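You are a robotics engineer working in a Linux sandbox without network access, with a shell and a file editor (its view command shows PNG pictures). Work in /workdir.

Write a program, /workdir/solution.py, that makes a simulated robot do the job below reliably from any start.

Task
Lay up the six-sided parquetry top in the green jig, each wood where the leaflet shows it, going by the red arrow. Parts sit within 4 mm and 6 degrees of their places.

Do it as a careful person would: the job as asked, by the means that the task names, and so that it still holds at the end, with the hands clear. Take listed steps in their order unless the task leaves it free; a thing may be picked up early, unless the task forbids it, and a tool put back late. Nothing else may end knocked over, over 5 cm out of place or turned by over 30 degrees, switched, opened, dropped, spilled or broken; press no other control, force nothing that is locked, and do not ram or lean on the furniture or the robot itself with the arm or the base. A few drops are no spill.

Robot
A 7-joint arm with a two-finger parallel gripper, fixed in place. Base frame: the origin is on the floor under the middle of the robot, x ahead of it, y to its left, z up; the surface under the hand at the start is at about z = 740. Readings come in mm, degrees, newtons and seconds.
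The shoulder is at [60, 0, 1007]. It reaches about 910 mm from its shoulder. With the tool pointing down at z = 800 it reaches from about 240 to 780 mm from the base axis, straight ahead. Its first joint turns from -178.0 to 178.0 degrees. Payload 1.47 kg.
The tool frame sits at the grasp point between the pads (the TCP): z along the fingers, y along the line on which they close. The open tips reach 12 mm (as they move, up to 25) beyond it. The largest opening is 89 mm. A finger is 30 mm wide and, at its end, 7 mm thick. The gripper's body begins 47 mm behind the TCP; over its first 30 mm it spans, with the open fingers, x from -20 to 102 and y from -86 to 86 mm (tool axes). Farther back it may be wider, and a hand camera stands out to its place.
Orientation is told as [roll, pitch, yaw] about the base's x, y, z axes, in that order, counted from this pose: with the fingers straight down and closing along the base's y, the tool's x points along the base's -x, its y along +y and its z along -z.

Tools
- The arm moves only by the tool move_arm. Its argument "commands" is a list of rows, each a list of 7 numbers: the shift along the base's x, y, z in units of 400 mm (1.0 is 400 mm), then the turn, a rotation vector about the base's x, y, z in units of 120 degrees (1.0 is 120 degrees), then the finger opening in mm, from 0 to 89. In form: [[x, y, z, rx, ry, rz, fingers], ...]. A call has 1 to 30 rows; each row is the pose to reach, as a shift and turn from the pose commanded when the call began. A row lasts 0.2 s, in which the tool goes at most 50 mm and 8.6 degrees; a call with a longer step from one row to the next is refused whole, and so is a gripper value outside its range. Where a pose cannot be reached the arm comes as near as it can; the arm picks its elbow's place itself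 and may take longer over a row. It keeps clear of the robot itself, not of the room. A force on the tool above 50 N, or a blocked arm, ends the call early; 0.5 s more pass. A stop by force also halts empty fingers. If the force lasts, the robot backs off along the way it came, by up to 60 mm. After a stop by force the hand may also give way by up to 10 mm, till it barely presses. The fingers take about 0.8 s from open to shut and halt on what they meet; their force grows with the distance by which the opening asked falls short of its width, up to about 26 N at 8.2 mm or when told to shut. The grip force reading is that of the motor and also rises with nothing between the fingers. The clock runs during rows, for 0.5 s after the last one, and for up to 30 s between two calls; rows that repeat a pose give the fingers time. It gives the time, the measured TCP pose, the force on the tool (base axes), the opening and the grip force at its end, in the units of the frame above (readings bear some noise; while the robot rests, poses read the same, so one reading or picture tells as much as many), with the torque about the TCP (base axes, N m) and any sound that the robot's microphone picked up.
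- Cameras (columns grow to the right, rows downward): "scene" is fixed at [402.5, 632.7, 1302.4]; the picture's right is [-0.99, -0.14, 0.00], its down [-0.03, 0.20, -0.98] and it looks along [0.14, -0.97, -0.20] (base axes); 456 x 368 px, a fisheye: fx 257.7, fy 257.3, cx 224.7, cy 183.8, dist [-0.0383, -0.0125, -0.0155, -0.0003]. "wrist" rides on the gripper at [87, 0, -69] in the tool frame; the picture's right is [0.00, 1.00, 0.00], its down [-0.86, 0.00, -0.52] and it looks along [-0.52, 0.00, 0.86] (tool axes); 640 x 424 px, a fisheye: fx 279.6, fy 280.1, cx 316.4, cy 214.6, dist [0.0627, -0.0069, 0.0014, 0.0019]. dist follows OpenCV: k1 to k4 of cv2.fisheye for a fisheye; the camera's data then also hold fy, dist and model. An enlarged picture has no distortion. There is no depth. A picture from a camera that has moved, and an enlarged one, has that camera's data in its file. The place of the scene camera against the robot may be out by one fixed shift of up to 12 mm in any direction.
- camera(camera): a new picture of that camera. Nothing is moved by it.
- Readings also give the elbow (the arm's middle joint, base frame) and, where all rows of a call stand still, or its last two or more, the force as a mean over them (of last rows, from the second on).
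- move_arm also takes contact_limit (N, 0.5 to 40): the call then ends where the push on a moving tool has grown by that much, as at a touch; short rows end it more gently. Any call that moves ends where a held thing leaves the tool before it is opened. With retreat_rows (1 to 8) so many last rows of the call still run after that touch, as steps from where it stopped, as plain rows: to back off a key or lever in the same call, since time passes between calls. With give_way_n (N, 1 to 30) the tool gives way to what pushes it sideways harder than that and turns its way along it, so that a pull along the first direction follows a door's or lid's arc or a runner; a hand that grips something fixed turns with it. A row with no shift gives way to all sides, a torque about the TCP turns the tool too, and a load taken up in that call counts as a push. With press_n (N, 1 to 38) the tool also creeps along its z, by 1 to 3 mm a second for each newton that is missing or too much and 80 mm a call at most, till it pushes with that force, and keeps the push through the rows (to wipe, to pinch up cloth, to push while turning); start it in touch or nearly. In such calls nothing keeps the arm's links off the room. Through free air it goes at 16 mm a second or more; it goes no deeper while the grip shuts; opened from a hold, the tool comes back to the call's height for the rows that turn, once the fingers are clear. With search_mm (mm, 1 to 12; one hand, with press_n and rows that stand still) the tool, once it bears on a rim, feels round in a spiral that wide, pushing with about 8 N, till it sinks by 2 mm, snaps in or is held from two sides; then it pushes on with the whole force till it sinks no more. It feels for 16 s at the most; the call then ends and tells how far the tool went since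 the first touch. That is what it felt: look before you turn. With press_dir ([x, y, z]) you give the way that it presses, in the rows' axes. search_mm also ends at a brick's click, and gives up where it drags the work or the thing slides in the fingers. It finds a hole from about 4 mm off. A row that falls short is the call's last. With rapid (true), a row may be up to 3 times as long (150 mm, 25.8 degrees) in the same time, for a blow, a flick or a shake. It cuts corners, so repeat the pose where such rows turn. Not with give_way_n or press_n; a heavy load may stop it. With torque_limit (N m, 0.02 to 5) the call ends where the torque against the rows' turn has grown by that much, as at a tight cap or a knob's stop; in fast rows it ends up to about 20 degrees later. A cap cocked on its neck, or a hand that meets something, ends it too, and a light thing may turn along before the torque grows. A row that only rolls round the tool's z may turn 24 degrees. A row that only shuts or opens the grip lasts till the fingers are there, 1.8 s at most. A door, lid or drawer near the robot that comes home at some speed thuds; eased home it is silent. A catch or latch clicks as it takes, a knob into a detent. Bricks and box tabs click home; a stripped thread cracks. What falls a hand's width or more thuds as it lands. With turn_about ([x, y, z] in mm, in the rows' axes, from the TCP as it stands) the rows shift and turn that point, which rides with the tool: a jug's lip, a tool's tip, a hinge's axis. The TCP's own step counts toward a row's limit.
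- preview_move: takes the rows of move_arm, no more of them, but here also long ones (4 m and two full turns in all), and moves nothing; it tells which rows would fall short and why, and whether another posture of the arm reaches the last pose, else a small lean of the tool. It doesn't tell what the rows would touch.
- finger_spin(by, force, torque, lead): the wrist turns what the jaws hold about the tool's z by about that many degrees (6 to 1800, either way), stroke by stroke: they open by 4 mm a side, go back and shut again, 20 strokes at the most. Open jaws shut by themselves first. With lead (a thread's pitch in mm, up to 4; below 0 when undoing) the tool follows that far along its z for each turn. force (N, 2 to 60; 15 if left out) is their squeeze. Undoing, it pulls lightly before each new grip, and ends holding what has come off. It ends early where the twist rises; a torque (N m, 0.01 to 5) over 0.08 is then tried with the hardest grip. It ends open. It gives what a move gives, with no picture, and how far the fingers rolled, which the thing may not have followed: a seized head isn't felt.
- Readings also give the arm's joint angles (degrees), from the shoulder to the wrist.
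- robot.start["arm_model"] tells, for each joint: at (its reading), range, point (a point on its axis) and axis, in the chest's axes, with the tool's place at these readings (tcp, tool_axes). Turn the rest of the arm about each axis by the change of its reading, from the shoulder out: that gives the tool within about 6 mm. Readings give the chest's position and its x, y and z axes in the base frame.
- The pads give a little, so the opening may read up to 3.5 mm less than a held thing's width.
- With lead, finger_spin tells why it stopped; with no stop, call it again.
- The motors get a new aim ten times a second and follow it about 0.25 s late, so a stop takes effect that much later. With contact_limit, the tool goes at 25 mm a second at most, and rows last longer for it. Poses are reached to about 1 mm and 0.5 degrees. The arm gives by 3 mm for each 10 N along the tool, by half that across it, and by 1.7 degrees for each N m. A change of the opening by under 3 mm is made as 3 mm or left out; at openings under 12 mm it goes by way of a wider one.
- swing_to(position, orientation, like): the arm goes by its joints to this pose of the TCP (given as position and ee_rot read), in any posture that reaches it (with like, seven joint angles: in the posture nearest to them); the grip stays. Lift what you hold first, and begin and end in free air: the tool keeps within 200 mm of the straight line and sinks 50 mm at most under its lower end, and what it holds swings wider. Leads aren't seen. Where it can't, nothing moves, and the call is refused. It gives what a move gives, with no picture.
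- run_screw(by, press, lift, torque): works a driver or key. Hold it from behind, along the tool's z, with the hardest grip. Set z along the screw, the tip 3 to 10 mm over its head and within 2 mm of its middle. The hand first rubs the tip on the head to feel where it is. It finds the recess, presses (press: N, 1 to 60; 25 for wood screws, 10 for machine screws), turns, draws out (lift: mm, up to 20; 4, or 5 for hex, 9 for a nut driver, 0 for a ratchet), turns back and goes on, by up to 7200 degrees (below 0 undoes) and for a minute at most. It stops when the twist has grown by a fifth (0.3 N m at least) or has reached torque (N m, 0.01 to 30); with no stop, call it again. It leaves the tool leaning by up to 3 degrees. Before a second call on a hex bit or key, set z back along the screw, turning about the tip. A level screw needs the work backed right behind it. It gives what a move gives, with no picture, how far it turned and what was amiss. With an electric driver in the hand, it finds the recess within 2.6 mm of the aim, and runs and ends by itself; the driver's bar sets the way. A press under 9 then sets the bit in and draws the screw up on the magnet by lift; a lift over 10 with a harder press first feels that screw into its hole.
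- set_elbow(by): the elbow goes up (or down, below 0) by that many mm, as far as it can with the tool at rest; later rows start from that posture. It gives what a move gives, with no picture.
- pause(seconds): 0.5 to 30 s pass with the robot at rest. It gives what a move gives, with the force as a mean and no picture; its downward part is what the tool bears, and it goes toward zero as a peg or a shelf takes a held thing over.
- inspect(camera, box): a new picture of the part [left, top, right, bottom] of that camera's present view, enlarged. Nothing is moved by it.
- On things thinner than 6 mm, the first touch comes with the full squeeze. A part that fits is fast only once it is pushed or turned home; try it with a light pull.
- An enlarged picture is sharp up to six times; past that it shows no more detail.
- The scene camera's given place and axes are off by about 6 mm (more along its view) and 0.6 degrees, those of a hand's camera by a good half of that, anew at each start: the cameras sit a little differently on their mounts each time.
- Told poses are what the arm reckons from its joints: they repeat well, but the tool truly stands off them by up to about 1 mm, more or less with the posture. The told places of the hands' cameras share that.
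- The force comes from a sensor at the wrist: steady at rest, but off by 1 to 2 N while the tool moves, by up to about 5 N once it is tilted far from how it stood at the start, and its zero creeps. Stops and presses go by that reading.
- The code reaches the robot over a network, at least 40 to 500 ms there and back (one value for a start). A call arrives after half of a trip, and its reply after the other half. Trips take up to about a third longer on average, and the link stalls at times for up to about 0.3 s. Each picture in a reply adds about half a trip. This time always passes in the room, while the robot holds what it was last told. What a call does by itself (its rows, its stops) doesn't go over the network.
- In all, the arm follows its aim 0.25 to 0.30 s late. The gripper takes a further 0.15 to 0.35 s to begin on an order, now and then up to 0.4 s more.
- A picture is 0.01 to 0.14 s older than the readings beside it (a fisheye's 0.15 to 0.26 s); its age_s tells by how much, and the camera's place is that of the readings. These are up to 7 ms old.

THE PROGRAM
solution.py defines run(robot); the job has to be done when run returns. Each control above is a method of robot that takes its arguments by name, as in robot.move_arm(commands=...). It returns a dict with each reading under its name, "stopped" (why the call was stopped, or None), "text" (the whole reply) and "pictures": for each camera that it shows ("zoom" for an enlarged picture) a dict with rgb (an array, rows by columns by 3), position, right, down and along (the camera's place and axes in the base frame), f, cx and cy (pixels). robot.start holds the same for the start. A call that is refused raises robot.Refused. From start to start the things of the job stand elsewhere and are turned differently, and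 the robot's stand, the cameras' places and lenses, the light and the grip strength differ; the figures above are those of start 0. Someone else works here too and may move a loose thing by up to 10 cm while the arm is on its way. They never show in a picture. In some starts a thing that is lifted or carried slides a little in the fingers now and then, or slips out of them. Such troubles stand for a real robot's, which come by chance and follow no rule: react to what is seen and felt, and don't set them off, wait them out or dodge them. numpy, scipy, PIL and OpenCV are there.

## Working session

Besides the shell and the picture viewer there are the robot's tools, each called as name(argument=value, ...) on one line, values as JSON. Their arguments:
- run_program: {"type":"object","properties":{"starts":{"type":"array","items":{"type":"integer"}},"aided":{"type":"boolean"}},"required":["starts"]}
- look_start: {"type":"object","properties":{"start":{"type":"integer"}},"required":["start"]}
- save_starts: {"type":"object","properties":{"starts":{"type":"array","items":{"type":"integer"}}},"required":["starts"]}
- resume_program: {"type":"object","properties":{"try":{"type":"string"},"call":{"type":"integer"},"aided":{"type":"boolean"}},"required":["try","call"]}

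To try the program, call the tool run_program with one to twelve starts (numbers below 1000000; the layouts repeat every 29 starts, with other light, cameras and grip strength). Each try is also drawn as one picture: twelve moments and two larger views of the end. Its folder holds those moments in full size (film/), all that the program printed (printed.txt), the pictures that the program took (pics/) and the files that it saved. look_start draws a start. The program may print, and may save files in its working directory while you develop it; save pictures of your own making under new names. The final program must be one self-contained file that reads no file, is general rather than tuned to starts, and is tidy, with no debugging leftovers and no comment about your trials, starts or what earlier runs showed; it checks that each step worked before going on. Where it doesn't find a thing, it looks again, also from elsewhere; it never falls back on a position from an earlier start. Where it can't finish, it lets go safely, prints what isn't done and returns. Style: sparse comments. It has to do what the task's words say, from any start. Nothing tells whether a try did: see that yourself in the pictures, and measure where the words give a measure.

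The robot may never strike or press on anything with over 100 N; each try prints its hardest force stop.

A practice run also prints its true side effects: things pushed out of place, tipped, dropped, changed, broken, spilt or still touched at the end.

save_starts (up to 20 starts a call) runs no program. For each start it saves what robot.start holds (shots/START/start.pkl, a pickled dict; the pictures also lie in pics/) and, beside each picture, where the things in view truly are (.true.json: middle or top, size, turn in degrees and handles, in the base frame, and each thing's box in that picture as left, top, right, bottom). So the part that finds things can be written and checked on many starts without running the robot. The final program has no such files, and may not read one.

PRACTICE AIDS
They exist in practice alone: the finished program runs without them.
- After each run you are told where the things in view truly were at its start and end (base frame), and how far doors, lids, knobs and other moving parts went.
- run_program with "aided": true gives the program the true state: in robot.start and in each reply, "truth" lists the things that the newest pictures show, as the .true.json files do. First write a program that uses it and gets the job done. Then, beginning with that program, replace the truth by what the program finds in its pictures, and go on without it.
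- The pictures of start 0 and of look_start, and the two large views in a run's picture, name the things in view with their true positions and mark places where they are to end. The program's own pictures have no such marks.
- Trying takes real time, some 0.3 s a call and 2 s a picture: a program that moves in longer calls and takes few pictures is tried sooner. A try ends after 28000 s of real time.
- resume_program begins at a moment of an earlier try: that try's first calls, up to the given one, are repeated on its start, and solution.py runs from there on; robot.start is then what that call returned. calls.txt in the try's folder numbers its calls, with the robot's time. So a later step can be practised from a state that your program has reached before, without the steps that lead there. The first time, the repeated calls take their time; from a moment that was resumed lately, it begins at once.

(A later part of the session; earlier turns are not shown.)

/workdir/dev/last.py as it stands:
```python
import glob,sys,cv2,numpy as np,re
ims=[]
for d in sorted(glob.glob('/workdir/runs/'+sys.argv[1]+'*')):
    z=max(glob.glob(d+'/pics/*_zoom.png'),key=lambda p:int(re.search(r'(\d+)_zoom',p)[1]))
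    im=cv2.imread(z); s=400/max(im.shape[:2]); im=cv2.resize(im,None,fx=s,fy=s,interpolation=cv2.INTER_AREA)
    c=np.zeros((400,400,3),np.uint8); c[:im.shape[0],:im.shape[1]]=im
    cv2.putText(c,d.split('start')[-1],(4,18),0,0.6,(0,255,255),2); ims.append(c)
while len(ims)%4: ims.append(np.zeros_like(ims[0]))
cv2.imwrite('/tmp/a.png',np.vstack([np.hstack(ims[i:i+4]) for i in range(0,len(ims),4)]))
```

View /tmp/b.png

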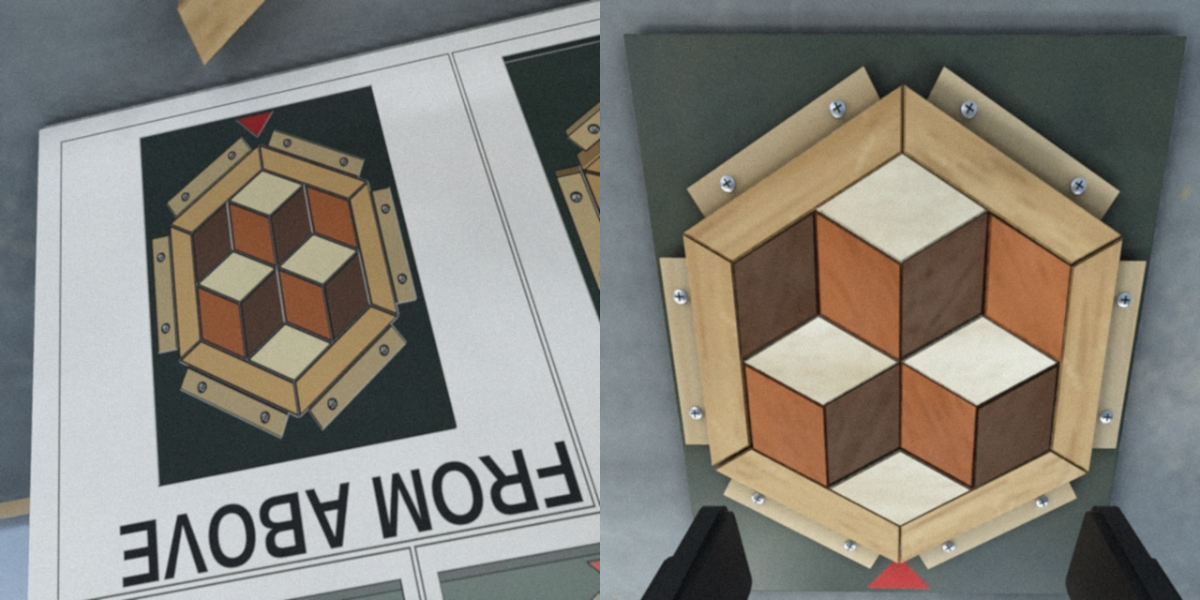

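run_program(starts=[2912,2913,2914,2915,2916,2917,2918,2919,2920,2921,2922,2923])

```text
start 2912: the program ran to its end; ended at 756 s after 491 calls; force stops 0; side effects: none; picture: runs/019_start2912/film.png
truly, at the start (base frame, mm): mitred border strip middle [671.0, 430.0, 750.0], turned -114.0 degrees; mitred border strip middle [638.0, 193.0, 750.0], turned 123.0 degrees; mitred border strip middle [407.0, 522.0, 750.0], turned -160.0 degrees; mitred border strip middle [747.0, -305.0, 750.0], turned -154.0 degrees; mitred border strip middle [606.0, -246.0, 750.0], turned -6.0 degrees; mitred border strip middle [657.0, -98.0, 750.0], turned -110.0 degrees; maple lozenge middle [446.0, 311.0, 750.0], turned -160.0 degrees; maple lozenge middle [332.0, 264.0, 750.0], turned -151.0 degrees; maple lozenge middle [352.0, -382.0, 750.0], turned 91.0 degrees; maple lozenge middle [292.0, 155.0, 750.0], turned -44.0 degrees; cherry lozenge middle [545.0, -363.0, 750.0], turned 36.0 degrees; cherry lozenge middle [344.0, -171.0, 750.0], turned 66.0 degrees; cherry lozenge middle [450.0, -317.0, 750.0], turned -95.0 degrees; cherry lozenge middle [562.0, 398.0, 750.0], turned -76.0 degrees; walnut lozenge middle [618.0, 300.0, 750.0], turned -173.0 degrees; walnut lozenge middle [503.0, -152.0, 750.0], turned 71.0 degrees
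truly, at the end (base frame, mm): mitred border strip middle [553.0, 6.0, 759.0], turned 60.0 degrees; mitred border strip middle [475.0, 140.0, 759.0], turned -180.0 degrees; mitred border strip middle [398.0, 95.0, 759.0], turned -120.0 degrees; mitred border strip middle [475.0, -39.0, 759.0], turned 0.0 degrees; mitred border strip middle [398.0, 6.0, 759.0], turned -60.0 degrees; mitred border strip middle [552.0, 95.0, 759.0], turned 120.0 degrees; maple lozenge middle [407.0, 50.0, 759.0], turned -90.0 degrees; maple lozenge middle [475.0, 90.0, 759.0], turned 90.0 degrees; maple lozenge middle [543.0, 50.0, 759.0], turned -90.0 degrees; maple lozenge middle [476.0, 10.0, 759.0], turned -90.0 degrees; cherry lozenge middle [443.0, 30.0, 759.0], turned -150.0 degrees; cherry lozenge middle [510.0, -8.0, 759.0], turned 30.0 degrees; cherry lozenge middle [509.0, 70.0, 759.0], turned 31.0 degrees; cherry lozenge middle [441.0, 109.0, 759.0], turned -150.0 degrees; walnut lozenge middle [442.0, 69.0, 759.0], turned 149.0 degrees; walnut lozenge middle [509.0, 109.0, 759.0], turned -31.0 degrees

start 2913: the program ran to its end; ended at 811 s after 503 calls; force stops 0; side effects: none; picture: runs/019_start2913/film.png
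truly, at the start (base frame, mm): mitred border strip middle [80.0, 458.0, 750.0], turned 38.0 degrees; mitred border strip middle [424.0, 574.0, 750.0], turned 151.0 degrees; mitred border strip middle [259.0, 659.0, 750.0], turned -43.0 degrees; mitred border strip middle [613.0, 414.0, 750.0], turned 147.0 degrees; mitred border strip middle [572.0, 111.0, 750.0], turned 105.0 degrees; mitred border strip middle [681.0, 324.0, 750.0], turned -147.0 degrees; maple lozenge middle [-116.0, 674.0, 750.0], turned -104.0 degrees; maple lozenge middle [66.0, 669.0, 750.0], turned -132.0 degrees; maple lozenge middle [486.0, 54.0, 750.0], turned 65.0 degrees; maple lozenge middle [206.0, 595.0, 750.0], turned 172.0 degrees; cherry lozenge middle [527.0, 342.0, 750.0], turned -38.0 degrees; cherry lozenge middle [308.0, 177.0, 750.0], turned -87.0 degrees; cherry lozenge middle [435.0, 138.0, 750.0], turned 85.0 degrees; cherry lozenge middle [168.0, 810.0, 750.0], turned 47.0 degrees; walnut lozenge middle [216.0, 272.0, 750.0], turned -96.0 degrees; walnut lozenge middle [405.0, 340.0, 750.0], turned 61.0 degrees
truly, at the end (base frame, mm): mitred border strip middle [277.0, 356.0, 759.0], turned -15.0 degrees; mitred border strip middle [387.0, 465.0, 759.0], turned 105.0 degrees; mitred border strip middle [364.0, 379.0, 759.0], turned -135.0 degrees; mitred border strip middle [238.0, 506.0, 759.0], turned -135.0 degrees; mitred border strip middle [324.0, 528.0, 759.0], turned 165.0 degrees; mitred border strip middle [214.0, 419.0, 759.0], turned -75.0 degrees; maple lozenge middle [348.0, 491.0, 759.0], turned 136.0 degrees; maple lozenge middle [252.0, 395.0, 759.0], turned -45.0 degrees; maple lozenge middle [328.0, 415.0, 759.0], turned 135.0 degrees; maple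 lozenge middle [273.0, 470.0, 759.0], turned 135.0 degrees; cherry lozenge middle [235.0, 460.0, 759.0], turned -105.0 degrees; cherry lozenge middle [367.0, 425.0, 759.0], turned -105.0 degrees; cherry lozenge middle [311.0, 480.0, 759.0], turned 75.0 degrees; cherry lozenge middle [289.0, 405.0, 759.0], turned 75.0 degrees; walnut lozenge middle [339.0, 453.0, 759.0], turned -164.0 degrees; walnut lozenge middle [284.0, 508.0, 759.0], turned 15.0 degrees

start 2914: the program ran to its end; ended at 742 s after 482 calls; force stops 0; side effects: none; picture: runs/019_start2914/film.png
truly, at the start (base frame, mm): mitred border strip middle [471.0, 234.0, 750.0], turned 73.0 degrees; mitred border strip middle [584.0, 281.0, 750.0], turned 41.0 degrees; mitred border strip middle [511.0, 514.0, 750.0], turned -10.0 degrees; mitred border strip middle [604.0, -232.0, 750.0], turned 32.0 degrees; mitred border strip middle [571.0, -98.0, 750.0], turned 177.0 degrees; mitred border strip middle [545.0, -427.0, 750.0], turned 97.0 degrees; maple lozenge middle [477.0, 353.0, 750.0], turned -57.0 degrees; maple lozenge middle [596.0, 417.0, 750.0], turned -135.0 degrees; maple lozenge middle [357.0, -203.0, 750.0], turned -178.0 degrees; maple lozenge middle [333.0, 350.0, 750.0], turned -7.0 degrees; cherry lozenge middle [450.0, -263.0, 750.0], turned -92.0 degrees; cherry lozenge middle [263.0, -190.0, 750.0], turned 106.0 degrees; cherry lozenge middle [286.0, -360.0, 750.0], turned -75.0 degrees; cherry lozenge middle [369.0, 263.0, 750.0], turned 71.0 degrees; walnut lozenge middle [274.0, 221.0, 750.0], turned 41.0 degrees; walnut lozenge middle [460.0, -144.0, 750.0], turned -83.0 degrees
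truly, at the end (base frame, mm): mitred border strip middle [347.0, 6.0, 759.0], turned -60.0 degrees; mitred border strip middle [425.0, -39.0, 759.0], turned 0.0 degrees; mitred border strip middle [502.0, 5.0, 759.0], turned 60.0 degrees; mitred border strip middle [348.0, 95.0, 759.0], turned -120.0 degrees; mitred border strip middle [502.0, 95.0, 759.0], turned 120.0 degrees; mitred border strip middle [426.0, 140.0, 759.0], turned -180.0 degrees; maple lozenge middle [493.0, 51.0, 759.0], turned -90.0 degrees; maple lozenge middle [358.0, 51.0, 759.0], turned 89.0 degrees; maple lozenge middle [426.0, 90.0, 759.0], turned 90.0 degrees; maple lozenge middle [425.0, 12.0, 759.0], turned -90.0 degrees; cherry lozenge middle [460.0, -8.0, 759.0], turned 30.0 degrees; cherry lozenge middle [459.0, 70.0, 759.0], turned -150.0 degrees; cherry lozenge middle [392.0, 32.0, 759.0], turned 29.0 degrees; cherry lozenge middle [392.0, 109.0, 759.0], turned 30.0 degrees; walnut lozenge middle [459.0, 109.0, 759.0], turned -30.0 degrees; walnut lozenge middle [391.0, -7.0, 759.0], turned -30.0 degrees

start 2915: the program ran to its end; ended at 685 s after 426 calls; force stops 0; side effects: none; picture: runs/019_start2915/film.png
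truly, at the start (base frame, mm): mitred border strip middle [750.0, 247.0, 750.0], turned 66.0 degrees; mitred border strip middle [453.0, 169.0, 750.0], turned 81.0 degrees; mitred border strip middle [674.0, 352.0, 750.0], turned 109.0 degrees; mitred border strip middle [592.0, -250.0, 750.0], turned -94.0 degrees; mitred border strip middle [684.0, -195.0, 750.0], turned -80.0 degrees; mitred border strip middle [494.0, -545.0, 750.0], turned -119.0 degrees; maple lozenge middle [631.0, 246.0, 750.0], turned 163.0 degrees; maple lozenge middle [368.0, 366.0, 750.0], turned -150.0 degrees; maple lozenge middle [322.0, -400.0, 750.0], turned 148.0 degrees; maple lozenge middle [542.0, 388.0, 750.0], turned 53.0 degrees; cherry lozenge middle [606.0, -437.0, 750.0], turned 163.0 degrees; cherry lozenge middle [318.0, -231.0, 750.0], turned -101.0 degrees; cherry lozenge middle [518.0, -242.0, 750.0], turned -43.0 degrees; cherry lozenge middle [643.0, -2.0, 750.0], turned 62.0 degrees; walnut lozenge middle [362.0, 133.0, 750.0], turned 68.0 degrees; walnut lozenge middle [414.0, -313.0, 750.0], turned -9.0 degrees
truly, at the end (base frame, mm): mitred border strip middle [398.0, -5.0, 759.0], turned -120.0 degrees; mitred border strip middle [398.0, -94.0, 759.0], turned -60.0 degrees; mitred border strip middle [552.0, -5.0, 759.0], turned 120.0 degrees; mitred border strip middle [475.0, -139.0, 759.0], turned 0.0 degrees; mitred border strip middle [552.0, -95.0, 759.0], turned 60.0 degrees; mitred border strip middle [475.0, 40.0, 759.0], turned -180.0 degrees; maple lozenge middle [407.0, -50.0, 759.0], turned -90.0 degrees; maple lozenge middle [475.0, -88.0, 759.0], turned 90.0 degrees; maple lozenge middle [475.0, -11.0, 759.0], turned 90.0 degrees; maple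 lozenge middle [543.0, -50.0, 759.0], turned -90.0 degrees; cherry lozenge middle [441.0, 10.0, 759.0], turned -150.0 degrees; cherry lozenge middle [509.0, -109.0, 759.0], turned 29.0 degrees; cherry lozenge middle [509.0, -30.0, 759.0], turned 30.0 degrees; cherry lozenge middle [442.0, -68.0, 759.0], turned 30.0 degrees; walnut lozenge middle [509.0, -69.0, 759.0], turned -30.0 degrees; walnut lozenge middle [441.0, -30.0, 759.0], turned -30.0 degrees

start 2916: the program ran to its end; ended at 873 s after 447 calls; force stops 0; side effects: none; picture: runs/019_start2916/film.png
truly, at the start (base frame, mm): mitred border strip middle [599.0, 339.0, 750.0], turned -122.0 degrees; mitred border strip middle [703.0, 442.0, 750.0], turned -116.0 degrees; mitred border strip middle [576.0, 536.0, 750.0], turned -42.0 degrees; mitred border strip middle [545.0, -102.0, 750.0], turned -81.0 degrees; mitred border strip middle [657.0, 87.0, 750.0], turned -85.0 degrees; mitred border strip middle [678.0, -362.0, 750.0], turned -36.0 degrees; maple lozenge middle [417.0, 386.0, 750.0], turned 160.0 degrees; maple lozenge middle [333.0, 262.0, 750.0], turned -118.0 degrees; maple lozenge middle [603.0, -257.0, 750.0], turned -162.0 degrees; maple lozenge middle [525.0, 439.0, 750.0], turned -6.0 degrees; cherry lozenge middle [437.0, -147.0, 750.0], turned -147.0 degrees; cherry lozenge middle [282.0, 143.0, 750.0], turned 22.0 degrees; cherry lozenge middle [410.0, -268.0, 750.0], turned 73.0 degrees; cherry lozenge middle [422.0, 499.0, 750.0], turned -64.0 degrees; walnut lozenge middle [271.0, 395.0, 750.0], turned 42.0 degrees; walnut lozenge middle [328.0, -101.0, 750.0], turned 121.0 degrees
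truly, at the end (base frame, mm): mitred border strip middle [552.0, 145.0, 759.0], turned 120.0 degrees; mitred border strip middle [398.0, 145.0, 759.0], turned -120.0 degrees; mitred border strip middle [552.0, 56.0, 759.0], turned 60.0 degrees; mitred border strip middle [398.0, 56.0, 759.0], turned -60.0 degrees; mitred border strip middle [476.0, 190.0, 759.0], turned -180.0 degrees; mitred border strip middle [475.0, 11.0, 759.0], turned 0.0 degrees; maple lozenge middle [474.0, 139.0, 759.0], turned 90.0 degrees; maple lozenge middle [475.0, 62.0, 759.0], turned 90.0 degrees; maple lozenge middle [407.0, 101.0, 759.0], turned 90.0 degrees; maple lozenge middle [543.0, 100.0, 759.0], turned -89.0 degrees; cherry lozenge middle [510.0, 43.0, 759.0], turned -150.0 degrees; cherry lozenge middle [441.0, 81.0, 759.0], turned 30.0 degrees; cherry lozenge middle [442.0, 159.0, 759.0], turned -150.0 degrees; cherry lozenge middle [510.0, 120.0, 759.0], turned -150.0 degrees; walnut lozenge middle [441.0, 120.0, 759.0], turned -30.0 degrees; walnut lozenge middle [442.0, 42.0, 759.0], turned 148.0 degrees

start 2917: the program ran to its end; ended at 863 s after 481 calls; force stops 0; side effects: none; picture: runs/019_start2917/film.png
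truly, at the start (base frame, mm): mitred border strip middle [580.0, 283.0, 750.0], turned 94.0 degrees; mitred border strip middle [399.0, 526.0, 750.0], turned 91.0 degrees; mitred border strip middle [707.0, 398.0, 750.0], turned 128.0 degrees; mitred border strip middle [705.0, -285.0, 750.0], turned -150.0 degrees; mitred border strip middle [656.0, -63.0, 750.0], turned 35.0 degrees; mitred border strip middle [546.0, -387.0, 750.0], turned 126.0 degrees; maple lozenge middle [595.0, 575.0, 750.0], turned 13.0 degrees; maple lozenge middle [508.0, 327.0, 750.0], turned -73.0 degrees; maple lozenge middle [418.0, -88.0, 750.0], turned 99.0 degrees; maple lozenge middle [670.0, 213.0, 750.0], turned -109.0 degrees; cherry lozenge middle [397.0, -191.0, 750.0], turned 19.0 degrees; cherry lozenge middle [325.0, -58.0, 750.0], turned 151.0 degrees; cherry lozenge middle [439.0, -357.0, 750.0], turned -44.0 degrees; cherry lozenge middle [347.0, 266.0, 750.0], turned -97.0 degrees; walnut lozenge middle [325.0, 388.0, 750.0], turned 150.0 degrees; walnut lozenge middle [523.0, -52.0, 750.0], turned 149.0 degrees
truly, at the end (base frame, mm): mitred border strip middle [398.0, 56.0, 759.0], turned -60.0 degrees; mitred border strip middle [553.0, 56.0, 759.0], turned 60.0 degrees; mitred border strip middle [398.0, 145.0, 759.0], turned -120.0 degrees; mitred border strip middle [476.0, 190.0, 759.0], turned -180.0 degrees; mitred border strip middle [475.0, 11.0, 759.0], turned 0.0 degrees; mitred border strip middle [552.0, 145.0, 759.0], turned 120.0 degrees; maple lozenge middle [543.0, 99.0, 759.0], turned -90.0 degrees; maple lozenge middle [475.0, 61.0, 759.0], turned -89.0 degrees; maple lozenge middle [475.0, 139.0, 759.0], turned 90.0 degrees; maple lozenge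 middle [407.0, 100.0, 759.0], turned -89.0 degrees; cherry lozenge middle [441.0, 81.0, 759.0], turned 30.0 degrees; cherry lozenge middle [442.0, 159.0, 759.0], turned -150.0 degrees; cherry lozenge middle [509.0, 41.0, 759.0], turned 30.0 degrees; cherry lozenge middle [509.0, 120.0, 759.0], turned -151.0 degrees; walnut lozenge middle [509.0, 159.0, 759.0], turned 149.0 degrees; walnut lozenge middle [441.0, 119.0, 759.0], turned 150.0 degrees

start 2918: the program ran to its end; ended at 920 s after 614 calls; force stops 0; side effects: none; picture: runs/019_start2918/film.png
truly, at the start (base frame, mm): mitred border strip middle [627.0, 441.0, 750.0], turned -34.0 degrees; mitred border strip middle [321.0, 621.0, 750.0], turned 28.0 degrees; mitred border strip middle [92.0, 682.0, 750.0], turned 5.0 degrees; mitred border strip middle [800.0, 199.0, 750.0], turned -149.0 degrees; mitred border strip middle [667.0, 305.0, 750.0], turned 153.0 degrees; mitred border strip middle [767.0, 361.0, 750.0], turned -162.0 degrees; maple lozenge middle [178.0, 525.0, 750.0], turned -49.0 degrees; maple lozenge middle [313.0, 792.0, 750.0], turned -104.0 degrees; maple lozenge middle [594.0, 30.0, 750.0], turned 39.0 degrees; maple lozenge middle [170.0, 812.0, 750.0], turned 13.0 degrees; cherry lozenge middle [677.0, 97.0, 750.0], turned -105.0 degrees; cherry lozenge middle [422.0, 165.0, 750.0], turned 130.0 degrees; cherry lozenge middle [501.0, 97.0, 750.0], turned -159.0 degrees; cherry lozenge middle [219.0, 742.0, 750.0], turned -127.0 degrees; walnut lozenge middle [338.0, 232.0, 750.0], turned -15.0 degrees; walnut lozenge middle [628.0, 210.0, 750.0], turned -70.0 degrees
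truly, at the end (base frame, mm): mitred border strip middle [344.0, 470.0, 759.0], turned -135.0 degrees; mitred border strip middle [384.0, 320.0, 759.0], turned -15.0 degrees; mitred border strip middle [470.0, 344.0, 759.0], turned 45.0 degrees; mitred border strip middle [320.0, 383.0, 759.0], turned -75.0 degrees; mitred border strip middle [430.0, 493.0, 759.0], turned 165.0 degrees; mitred border strip middle [493.0, 430.0, 759.0], turned 105.0 degrees; maple lozenge middle [379.0, 435.0, 759.0], turned -44.0 degrees; maple lozenge middle [358.0, 359.0, 759.0], turned 135.0 degrees; maple lozenge middle [435.0, 379.0, 759.0], turned -45.0 degrees; maple lozenge middle [455.0, 455.0, 759.0], turned -45.0 degrees; cherry lozenge middle [417.0, 445.0, 759.0], turned -105.0 degrees; cherry lozenge middle [472.0, 390.0, 759.0], turned -105.0 degrees; cherry lozenge middle [397.0, 369.0, 759.0], turned -105.0 degrees; cherry lozenge middle [341.0, 424.0, 759.0], turned -104.0 degrees; walnut lozenge middle [425.0, 341.0, 759.0], turned 16.0 degrees; walnut lozenge middle [370.0, 398.0, 759.0], turned 16.0 degrees

start 2919: the program ran to its end; ended at 772 s after 485 calls; force stops 0; side effects: none; picture: runs/019_start2919/film.png
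truly, at the start (base frame, mm): mitred border strip middle [674.0, 303.0, 750.0], turned -93.0 degrees; mitred border strip middle [767.0, 348.0, 750.0], turned 63.0 degrees; mitred border strip middle [732.0, 525.0, 750.0], turned -29.0 degrees; mitred border strip middle [503.0, -130.0, 750.0], turned 101.0 degrees; mitred border strip middle [731.0, -158.0, 750.0], turned 158.0 degrees; mitred border strip middle [811.0, -285.0, 750.0], turned -65.0 degrees; maple lozenge middle [505.0, 446.0, 750.0], turned 34.0 degrees; maple lozenge middle [784.0, 91.0, 750.0], turned -63.0 degrees; maple lozenge middle [420.0, -164.0, 750.0], turned 74.0 degrees; maple lozenge middle [530.0, 307.0, 750.0], turned -43.0 degrees; cherry lozenge middle [602.0, -231.0, 750.0], turned -111.0 degrees; cherry lozenge middle [609.0, -70.0, 750.0], turned 112.0 degrees; cherry lozenge middle [413.0, -58.0, 750.0], turned 17.0 degrees; cherry lozenge middle [403.0, 319.0, 750.0], turned 72.0 degrees; walnut lozenge middle [619.0, 430.0, 750.0], turned -16.0 degrees; walnut lozenge middle [746.0, -14.0, 750.0], turned 121.0 degrees
truly, at the end (base frame, mm): mitred border strip middle [576.0, 189.0, 759.0], turned 180.0 degrees; mitred border strip middle [498.0, 56.0, 759.0], turned -60.0 degrees; mitred border strip middle [653.0, 56.0, 759.0], turned 60.0 degrees; mitred border strip middle [652.0, 145.0, 759.0], turned 120.0 degrees; mitred border strip middle [499.0, 146.0, 759.0], turned -120.0 degrees; mitred border strip middle [575.0, 11.0, 759.0], turned 0.0 degrees; maple lozenge middle [508.0, 100.0, 759.0], turned -90.0 degrees; maple lozenge middle [643.0, 100.0, 759.0], turned -90.0 degrees; maple lozenge middle [575.0, 61.0, 759.0], turned 89.0 degrees; maple lozenge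 middle [575.0, 139.0, 759.0], turned -90.0 degrees; cherry lozenge middle [610.0, 120.0, 759.0], turned -150.0 degrees; cherry lozenge middle [610.0, 42.0, 759.0], turned -150.0 degrees; cherry lozenge middle [542.0, 81.0, 759.0], turned 29.0 degrees; cherry lozenge middle [542.0, 159.0, 759.0], turned 30.0 degrees; walnut lozenge middle [542.0, 120.0, 759.0], turned -31.0 degrees; walnut lozenge middle [610.0, 81.0, 759.0], turned 150.0 degrees

start 2920: the program ran to its end; ended at 738 s after 501 calls; force stops 0; side effects: none; picture: runs/019_start2920/film.png
truly, at the start (base frame, mm): mitred border strip middle [654.0, 283.0, 750.0], turned 106.0 degrees; mitred border strip middle [578.0, 140.0, 750.0], turned 106.0 degrees; mitred border strip middle [323.0, 413.0, 750.0], turned -157.0 degrees; mitred border strip middle [633.0, 5.0, 750.0], turned -90.0 degrees; mitred border strip middle [634.0, -214.0, 750.0], turned 63.0 degrees; mitred border strip middle [522.0, -184.0, 750.0], turned -88.0 degrees; maple lozenge middle [343.0, 266.0, 750.0], turned 19.0 degrees; maple lozenge middle [532.0, 281.0, 750.0], turned -141.0 degrees; maple lozenge middle [259.0, -328.0, 750.0], turned -48.0 degrees; maple lozenge middle [438.0, 360.0, 750.0], turned 94.0 degrees; cherry lozenge middle [576.0, -355.0, 750.0], turned -77.0 degrees; cherry lozenge middle [282.0, -181.0, 750.0], turned -80.0 degrees; cherry lozenge middle [469.0, -316.0, 750.0], turned 11.0 degrees; cherry lozenge middle [410.0, 182.0, 750.0], turned 10.0 degrees; walnut lozenge middle [249.0, 214.0, 750.0], turned -108.0 degrees; walnut lozenge middle [428.0, -456.0, 750.0], turned 33.0 degrees
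truly, at the end (base frame, mm): mitred border strip middle [502.0, -45.0, 759.0], turned 60.0 degrees; mitred border strip middle [425.0, 90.0, 759.0], turned -180.0 degrees; mitred border strip middle [502.0, 45.0, 759.0], turned 120.0 degrees; mitred border strip middle [348.0, 45.0, 759.0], turned -120.0 degrees; mitred border strip middle [425.0, -89.0, 759.0], turned 0.0 degrees; mitred border strip middle [348.0, -45.0, 759.0], turned -60.0 degrees; maple lozenge middle [425.0, 39.0, 759.0], turned 90.0 degrees; maple lozenge middle [357.0, 0.0, 759.0], turned 90.0 degrees; maple lozenge middle [426.0, -39.0, 759.0], turned -90.0 degrees; maple lozenge middle [493.0, 0.0, 759.0], turned 91.0 degrees; cherry lozenge middle [391.0, 58.0, 759.0], turned 30.0 degrees; cherry lozenge middle [460.0, -58.0, 759.0], turned 30.0 degrees; cherry lozenge middle [392.0, -20.0, 759.0], turned 30.0 degrees; cherry lozenge middle [460.0, 20.0, 759.0], turned 30.0 degrees; walnut lozenge middle [459.0, -19.0, 759.0], turned 150.0 degrees; walnut lozenge middle [392.0, -58.0, 759.0], turned 150.0 degrees

start 2921: the program ran to its end; ended at 734 s after 479 calls; force stops 0; side effects: none; picture: runs/019_start2921/film.png
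truly, at the start (base frame, mm): mitred border strip middle [718.0, 168.0, 750.0], turned -67.0 degrees; mitred border strip middle [628.0, 63.0, 750.0], turned -180.0 degrees; mitred border strip middle [554.0, 266.0, 750.0], turned -5.0 degrees; mitred border strip middle [654.0, -141.0, 750.0], turned -63.0 degrees; mitred border strip middle [601.0, -402.0, 750.0], turned -87.0 degrees; mitred border strip middle [714.0, -535.0, 750.0], turned -143.0 degrees; maple lozenge middle [338.0, 78.0, 750.0], turned -128.0 degrees; maple lozenge middle [516.0, 29.0, 750.0], turned 5.0 degrees; maple lozenge middle [415.0, -516.0, 750.0], turned -5.0 degrees; maple lozenge middle [445.0, 174.0, 750.0], turned 79.0 degrees; cherry lozenge middle [545.0, -564.0, 750.0], turned -101.0 degrees; cherry lozenge middle [311.0, -402.0, 750.0], turned 130.0 degrees; cherry lozenge middle [457.0, -423.0, 750.0], turned 103.0 degrees; cherry lozenge middle [425.0, 46.0, 750.0], turned -77.0 degrees; walnut lozenge middle [293.0, -123.0, 750.0], turned -47.0 degrees; walnut lozenge middle [422.0, -323.0, 750.0], turned -87.0 degrees
truly, at the end (base frame, mm): mitred border strip middle [475.0, -61.0, 759.0], turned 180.0 degrees; mitred border strip middle [552.0, -105.0, 759.0], turned 120.0 degrees; mitred border strip middle [398.0, -195.0, 759.0], turned -60.0 degrees; mitred border strip middle [475.0, -239.0, 759.0], turned 0.0 degrees; mitred border strip middle [552.0, -195.0, 759.0], turned 60.0 degrees; mitred border strip middle [398.0, -105.0, 759.0], turned -120.0 degrees; maple lozenge middle [476.0, -189.0, 759.0], turned 90.0 degrees; maple lozenge middle [475.0, -111.0, 759.0], turned 90.0 degrees; maple lozenge middle [407.0, -149.0, 759.0], turned -90.0 degrees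; maple lozenge middle [543.0, -151.0, 759.0], turned 90.0 degrees; cherry lozenge middle [442.0, -170.0, 759.0], turned 30.0 degrees; cherry lozenge middle [441.0, -91.0, 759.0], turned -149.0 degrees; cherry lozenge middle [509.0, -209.0, 759.0], turned -149.0 degrees; cherry lozenge middle [509.0, -131.0, 759.0], turned 30.0 degrees; walnut lozenge middle [509.0, -169.0, 759.0], turned -30.0 degrees; walnut lozenge middle [510.0, -92.0, 759.0], turned -30.0 degrees

start 2922: the program ran to its end; ended at 758 s after 497 calls; force stops 0; side effects: none; picture: runs/019_start2922/film.png
truly, at the start (base frame, mm): mitred border strip middle [713.0, -30.0, 750.0], turned -94.0 degrees; mitred border strip middle [651.0, 386.0, 750.0], turned -85.0 degrees; mitred border strip middle [669.0, 536.0, 750.0], turned -20.0 degrees; mitred border strip middle [609.0, -130.0, 750.0], turned -94.0 degrees; mitred border strip middle [561.0, -299.0, 750.0], turned 119.0 degrees; mitred border strip middle [808.0, -198.0, 750.0], turned 89.0 degrees; maple lozenge middle [462.0, 401.0, 750.0], turned -125.0 degrees; maple lozenge middle [374.0, 259.0, 750.0], turned 133.0 degrees; maple lozenge middle [343.0, -246.0, 750.0], turned -13.0 degrees; maple lozenge middle [572.0, 311.0, 750.0], turned -150.0 degrees; cherry lozenge middle [346.0, 121.0, 750.0], turned -95.0 degrees; cherry lozenge middle [446.0, -204.0, 750.0], turned 91.0 degrees; cherry lozenge middle [402.0, -332.0, 750.0], turned -83.0 degrees; cherry lozenge middle [715.0, 184.0, 750.0], turned 130.0 degrees; walnut lozenge middle [368.0, 377.0, 750.0], turned -101.0 degrees; walnut lozenge middle [711.0, -181.0, 750.0], turned -14.0 degrees
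truly, at the end (base frame, mm): mitred border strip middle [448.0, 145.0, 759.0], turned -120.0 degrees; mitred border strip middle [525.0, 190.0, 759.0], turned -180.0 degrees; mitred border strip middle [602.0, 55.0, 759.0], turned 60.0 degrees; mitred border strip middle [448.0, 56.0, 759.0], turned -60.0 degrees; mitred border strip middle [602.0, 145.0, 759.0], turned 120.0 degrees; mitred border strip middle [525.0, 11.0, 759.0], turned 0.0 degrees; maple lozenge middle [593.0, 100.0, 759.0], turned 90.0 degrees; maple lozenge middle [525.0, 139.0, 759.0], turned 90.0 degrees; maple lozenge middle [525.0, 61.0, 759.0], turned 91.0 degrees; maple lozenge middle [457.0, 101.0, 759.0], turned -90.0 degrees; cherry lozenge middle [559.0, 42.0, 759.0], turned -150.0 degrees; cherry lozenge middle [490.0, 81.0, 759.0], turned -150.0 degrees; cherry lozenge middle [559.0, 120.0, 759.0], turned 30.0 degrees; cherry lozenge middle [491.0, 159.0, 759.0], turned -150.0 degrees; walnut lozenge middle [491.0, 42.0, 759.0], turned 150.0 degrees; walnut lozenge middle [559.0, 159.0, 759.0], turned -29.0 degrees

start 2923: the program ran to its end; ended at 767 s after 483 calls; force stops 0; side effects: none; picture: runs/019_start2923/film.png
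truly, at the start (base frame, mm): mitred border strip middle [430.0, 479.0, 750.0], turned -21.0 degrees; mitred border strip middle [562.0, 490.0, 750.0], turned -93.0 degrees; mitred border strip middle [622.0, 553.0, 750.0], turned 111.0 degrees; mitred border strip middle [550.0, 64.0, 750.0], turned 8.0 degrees; mitred border strip middle [750.0, 3.0, 750.0], turned 53.0 degrees; mitred border strip middle [551.0, -18.0, 750.0], turned 165.0 degrees; maple lozenge middle [351.0, 575.0, 750.0], turned 95.0 degrees; maple lozenge middle [604.0, 374.0, 750.0], turned -29.0 degrees; maple lozenge middle [276.0, -52.0, 750.0], turned -76.0 degrees; maple lozenge middle [370.0, 679.0, 750.0], turned -75.0 degrees; cherry lozenge middle [430.0, -5.0, 750.0], turned 99.0 degrees; cherry lozenge middle [354.0, -160.0, 750.0], turned -89.0 degrees; cherry lozenge middle [241.0, 196.0, 750.0], turned 38.0 degrees; cherry lozenge middle [280.0, 480.0, 750.0], turned 148.0 degrees; walnut lozenge middle [246.0, 341.0, 750.0], turned -73.0 degrees; walnut lozenge middle [413.0, 100.0, 750.0], turned 79.0 degrees
truly, at the end (base frame, mm): mitred border strip middle [502.0, 256.0, 759.0], turned 60.0 degrees; mitred border strip middle [348.0, 345.0, 759.0], turned -120.0 degrees; mitred border strip middle [347.0, 256.0, 759.0], turned -60.0 degrees; mitred border strip middle [425.0, 211.0, 759.0], turned 0.0 degrees; mitred border strip middle [502.0, 345.0, 759.0], turned 120.0 degrees; mitred border strip middle [425.0, 390.0, 759.0], turned -180.0 degrees; maple lozenge middle [425.0, 339.0, 759.0], turned 91.0 degrees; maple lozenge middle [425.0, 261.0, 759.0], turned 90.0 degrees; maple lozenge middle [357.0, 301.0, 759.0], turned 91.0 degrees; maple lozenge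 middle [492.0, 299.0, 759.0], turned -90.0 degrees; cherry lozenge middle [459.0, 242.0, 759.0], turned -150.0 degrees; cherry lozenge middle [391.0, 280.0, 759.0], turned 30.0 degrees; cherry lozenge middle [392.0, 359.0, 759.0], turned 31.0 degrees; cherry lozenge middle [459.0, 319.0, 759.0], turned 30.0 degrees; walnut lozenge middle [391.0, 242.0, 759.0], turned 150.0 degrees; walnut lozenge middle [459.0, 359.0, 759.0], turned 150.0 degrees
```

```bash
cd /workdir && for d in runs/019_*; do echo -n "[$(cat $d/printed.txt)]"; done; echo; python3 dev/last.py 019; cat > dev/seq.py <<'EOF'
import glob,sys,re
for d in sorted(glob.glob('/workdir/runs/'+sys.argv[1]+'*')):
    P=sorted(glob.glob(d+'/pics/*.png'),key=lambda p:int(re.search(r'/(\d+)_\w+\.png',p)[1]))
    print(d[-4:],''.join(p.split('_')[-1][0] for p in P))
EOF
python3 dev/seq.py 018; python3 dev/seq.py 019; ls runs/019_start2913/pics | grep png | sort -n | tr '\n' ' '; ls runs
```

```text
[][][][][][][][][][][][]
2900 swwzzzzzzzzwzwwwwwwzwzwzwzwzwzzzwzwzwzwzwzwwwzwzwwwzwzwzwzwzwzwzwzwzwzwzwzwzwzwzwzwzwzwzwzwzwzwzwzwzwzwzwz
2901 swwzzzzzzzzwzwwwwwwzwzwzwzwzwzwzwzwzwzwwwzwzwzwzwzwzwzwzwzwzwzwzwzwzwzwzwzwzwzwzwzwzwzwzwzwzwzwz
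2902 swwzzzzzzzzwzwwwwwwzwzwzwzwzwzwzwzwwwzwzwwwzwzwzzzwzwzwzwzwzwzwzwzzzwzwzwzwzwzwzwzwzwzwzwzwzwwzwzzzwzwzwzwzwzwzwzwzwzwzwzwz
2903 swwzzzzzzzzwzwwwwwwzzzwzwzwzwzwzwzwzwzwzwwwzwzwwwzwzwzwzwzwzwzwzwzwzwzwzwzwzwzwzwzwzwzwzwzwzwzwzwzwzwzwzwzwz
2904 swwzzzzzzzzwzwwwwwwzwzwzwzwzwzwzwzwzwzwwwzwzwzwzwzwzwzwzwzwzwzwzwzwzwzwzwzwzwzwzwzwzwzwzwzwzwzwzwzwzwzwzwz
2905 swwzzzzzzzzwzwwwwwwzwzwzwzwzwzwzwzwwwzwzwwwzwzwzwzwzwzwzwzwwwzwzwzwzwzwzwzwzwzwzwzwzwzwzwzwzwzwzwwwzwz
2906 swwzzzzzzzzwzwwwwwwzwzwzwzwzwzwzwzwzwzwzwwwzwzwzwzwzwzwzwzwzwzwzwzwzwzwzwzwzwzwzzzwzwwwzwzwzwzwzwzwzwzwzwwwzwz
2907 swwzzzzzzzzwzwwwwwwwwwwwwzzzwzwzwzwzwzwzwzwzwzwzwzwzwzwzwzwzwwwzwzwzwzwzwzwzwzwzwzwzwzwzwzwzwzwzwzwzwzwzwzwzwwwzwzwzwzwzwzwzwzwzwz
2908 swwzzzzzzzzwzwwwwwwzwzwzwzwzwzwzwzwzwzwwzwzwzwzwzwzwzwzwzwzwzwzwzwzwzwzwzwzwzwwwzwzwzwzwzwzwzwzwwwzwz
2909 swwzzzzzzzzwzwwwwwwzwzwzwzwzwzwzwzwzwzwzwzwzwzwzwzwzwzwzwzwzwzwzwzwzwzwzwzwzwzwzwzwzwzwzwzwzwzwzwzwzwzwzwz
2910 swwzzzzzzzzwzwwwwwwwwwwwzzzwzzzwzwzwzwzwzwzwzwzwzwzwzwzwzwzwzwzwzwzwzwzwzwzwzwzwzwzwzwzwzwzwzwzwzwzwzwzwzwzwzwzwzwzwzwzwzwzwzwzwzwzwzwwzwzwzwzwzwzwzwz
2911 swwzzzzzzzzwzwwwwwwzwzwzwzwwzwzwzwzwzwzwzwzwzwzwzwzwzwzwzwzwzwzwzwzwzwzwzwzwzwzwzwzwzwzwzwzwzwzwzwzwzwzwzwz
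2912 swwzzzzzzzzwzwwwwwwzwzwzwzwzwzwzwzwzwwwzwzwwwzwzwzwzwzwzwzwzwzwzwzwzwzwzwzwzwzwzwzwzwzwzwzwzwzwzwzwzwzwzwzwz
2913 swwzzzzzzzzwzwwwwwwzwzwzwzwzzzwzwwzwzwzwzwzwzwzwzwzwzwzwzwzwzzzwzwzwzwzwzwzwzwzwzzzwzwzwzwzwzwzwwwzwzwzwzwzwzwzwzwzwz
2914 swwzzzzzzzzwzwwwwwwzwzwzwzwzzzwzwzwzwzwzwzwzwwzwzzzwzwzwzwzwzwzwzwzwzwzwzwzwzwzwzwzwzwzwzwzwzwzwzwzwzwzwzwzwzwz
2915 swwzzzzzzzzwzwwwwwwzwzwzwzwzwzwzwzwzwzwwwzwzwzwzwzwzwzwzwzwzwzwzwzwzwzwzwzwzwzwzwzwzwzwzwzwzwz
2916 swwzzzzzzzzwzwwwwwwzwzwzwzwzwzwzwzwwwzwzwwwzwzwzwzwzwzwzwzwzwzwzwzwzwzwzwzwzwzwzwzwzwzwzwzwzwzwzwzwz
2917 swwzzzzzzzzwzwwwwwwzwzwzwzwzwzwzwzwzwzwzwwwzwzwzwzwzwzwzwzwzwwwzwzwzwzwzwzwzwzwzwzwzwzwzwzwzwzwzwzwzwzwzwzwz
2918 swwzzzzzzzzwzwwwwwwzwzwzwzwzwzwwwzwzwzwwwzwzwwwzwzwzwzwzwzwwwzwzwzwwwzwzwzwzwzwzwzwzwzwzwzwzwzwzwzwzwzwzwwwzwzwzwzwzwzwzwzwzwzwzwzwz
2919 swwzzzzzzzzwzwwwwwwzwzwzwzwzwzwwwzwzwwwzwzwwwwwzwzwzwzwzwzwzwzwzwwwzwzwzwzwzwzwzwzwzwzwzwzwzwzwzwzwzwzwzwz
2920 swwzzzzzzzzwzwwwwwwzwzwzwzwzwzwzwzzzwzwzwzwzwzwzwzwzwzwzwzwzwzwzwzwzwzwzwzwzwzwzwzwzwzwzwzwzwzwzwzwzwzwzwzwzwzwzwzwz
2921 swwzzzzzzzzwzwwwwwwzwzwzwzwzwzwzwzwzwzwwwzwzwzwzwzzzwzwzwzwzwzwzwzwzwzwzwzwzwzwzwzwzwwwzwzwzwzwzwzwzwzwwwzwz
2922 swwzzzzzzzzwzwwwwwwzwzwzwzwzwzwzwzwwwzwzwwwzwzwzwzwzwzwzwzwzwzwzwzwzwzwzwzwzwzwzwzwzwzwzwzwzwzwzwzwzwzwzwzwzwzwz
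2923 swwzzzzzzzzwzwwwwwwzzzwzwzwzwzwzwzwzwzwzwzwzwwwzwzwzwzwzwzwwwzwzwzwwwzwzwzwzwzwzwzwzwzwzwzwzwzwzwzwzwzwwwzwz
000_scene.png 000_wrist.png 002_wrist.png 009_zoom.png 011_zoom.png 014_zoom.png 016_zoom.png 019_zoom.png 021_zoom.png 024_zoom.png 026_zoom.png 029_wrist.png 030_zoom.png 034_wrist.png 038_wrist.png 040_wrist.png 043_wrist.png 045_wrist.png 048_wrist.png 056_zoom.png 057_wrist.png 070_zoom.png 073_wrist.png 082_zoom.png 083_wrist.png 095_zoom.png 098_wrist.png 107_zoom.png 109_zoom.png 112_zoom.png 114_wrist.png 117_zoom.png 132_wrist.png 135_wrist.png 143_zoom.png 144_wrist.png 148_zoom.png 149_wrist.png 161_zoom.png 163_wrist.png 171_zoom.png 172_wrist.png 183_zoom.png 185_wrist.png 193_zoom.png 194_wrist.png 205_zoom.png 211_wrist.png 218_zoom.png 219_wrist.png 230_zoom.png 233_wrist.png 240_zoom.png 241_wrist.png 251_zoom.png 253_wrist.png 261_zoom.png 262_wrist.png 272_zoom.png 274_wrist.png 281_zoom.png 283_zoom.png 285_zoom.png 288_wrist.png 290_zoom.png 292_wrist.png 299_zoom.png 300_wrist.png 311_zoom.png 313_wrist.png 321_zoom.png 322_wrist.png 332_zoom.png 335_wrist.png 342_zoom.png 344_wrist.png 351_zoom.png 352_wrist.png 363_zoom.png 365_wrist.png 374_zoom.png 376_zoom.png 378_zoom.png 380_wrist.png 382_zoom.png 384_wrist.png 392_zoom.png 393_wrist.png 403_zoom.png 405_wrist.png 412_zoom.png 415_wrist.png 422_zoom.png 423_wrist.png 433_zoom.png 435_wrist.png 448_wrist.png 450_wrist.png 457_zoom.png 458_wrist.png 469_zoom.png 474_wrist.png 481_zoom.png 482_wrist.png 493_zoom.png 495_wrist.png 502_zoom.png 503_wrist.png 514_zoom.png 516_wrist.png 523_zoom.png 524_wrist.png 534_zoom.png 537_wrist.png 544_zoom.png 545_wrist.png 555_zoom.png 003_start1
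004_start14
006_start14
007_start1
007_start13
007_start16
007_start19
007_start25
008_start20
009_start20
010_start19
010_start20
010_start21
010_start4
011_start10
011_start11
011_start19
011_start21
011_start4
011_start9
012_start0
012_start1
012_start2
012_start3
012_start5
012_start6
012_start7
012_start8
013_start58
013_start59
013_start60
013_start61
013_start63
013_start64
013_start65
013_start66
013_start70
013_start71
013_start72
013_start73
014_start74
014_start75
014_start76
014_start79
014_start80
014_start81
014_start82
014_start83
014_start84
014_start85
014_start86
015_start75
015_start81
016_start100
016_start103
016_start104
016_start108
016_start110
016_start114
016_start87
016_start88
016_start90
016_start92
016_start95
016_start97
017_start100
017_start89
018_start2900
018_start2901
018_start2902
018_start2903
018_start2904
018_start2905
018_start2906
018_start2907
018_start2908
018_start2909
018_start2910
018_start2911
019_start2912
019_start2913
019_start2914
019_start2915
019_start2916
019_start2917
019_start2918
019_start2919
019_start2920
019_start2921
019_start2922
019_start2923
```

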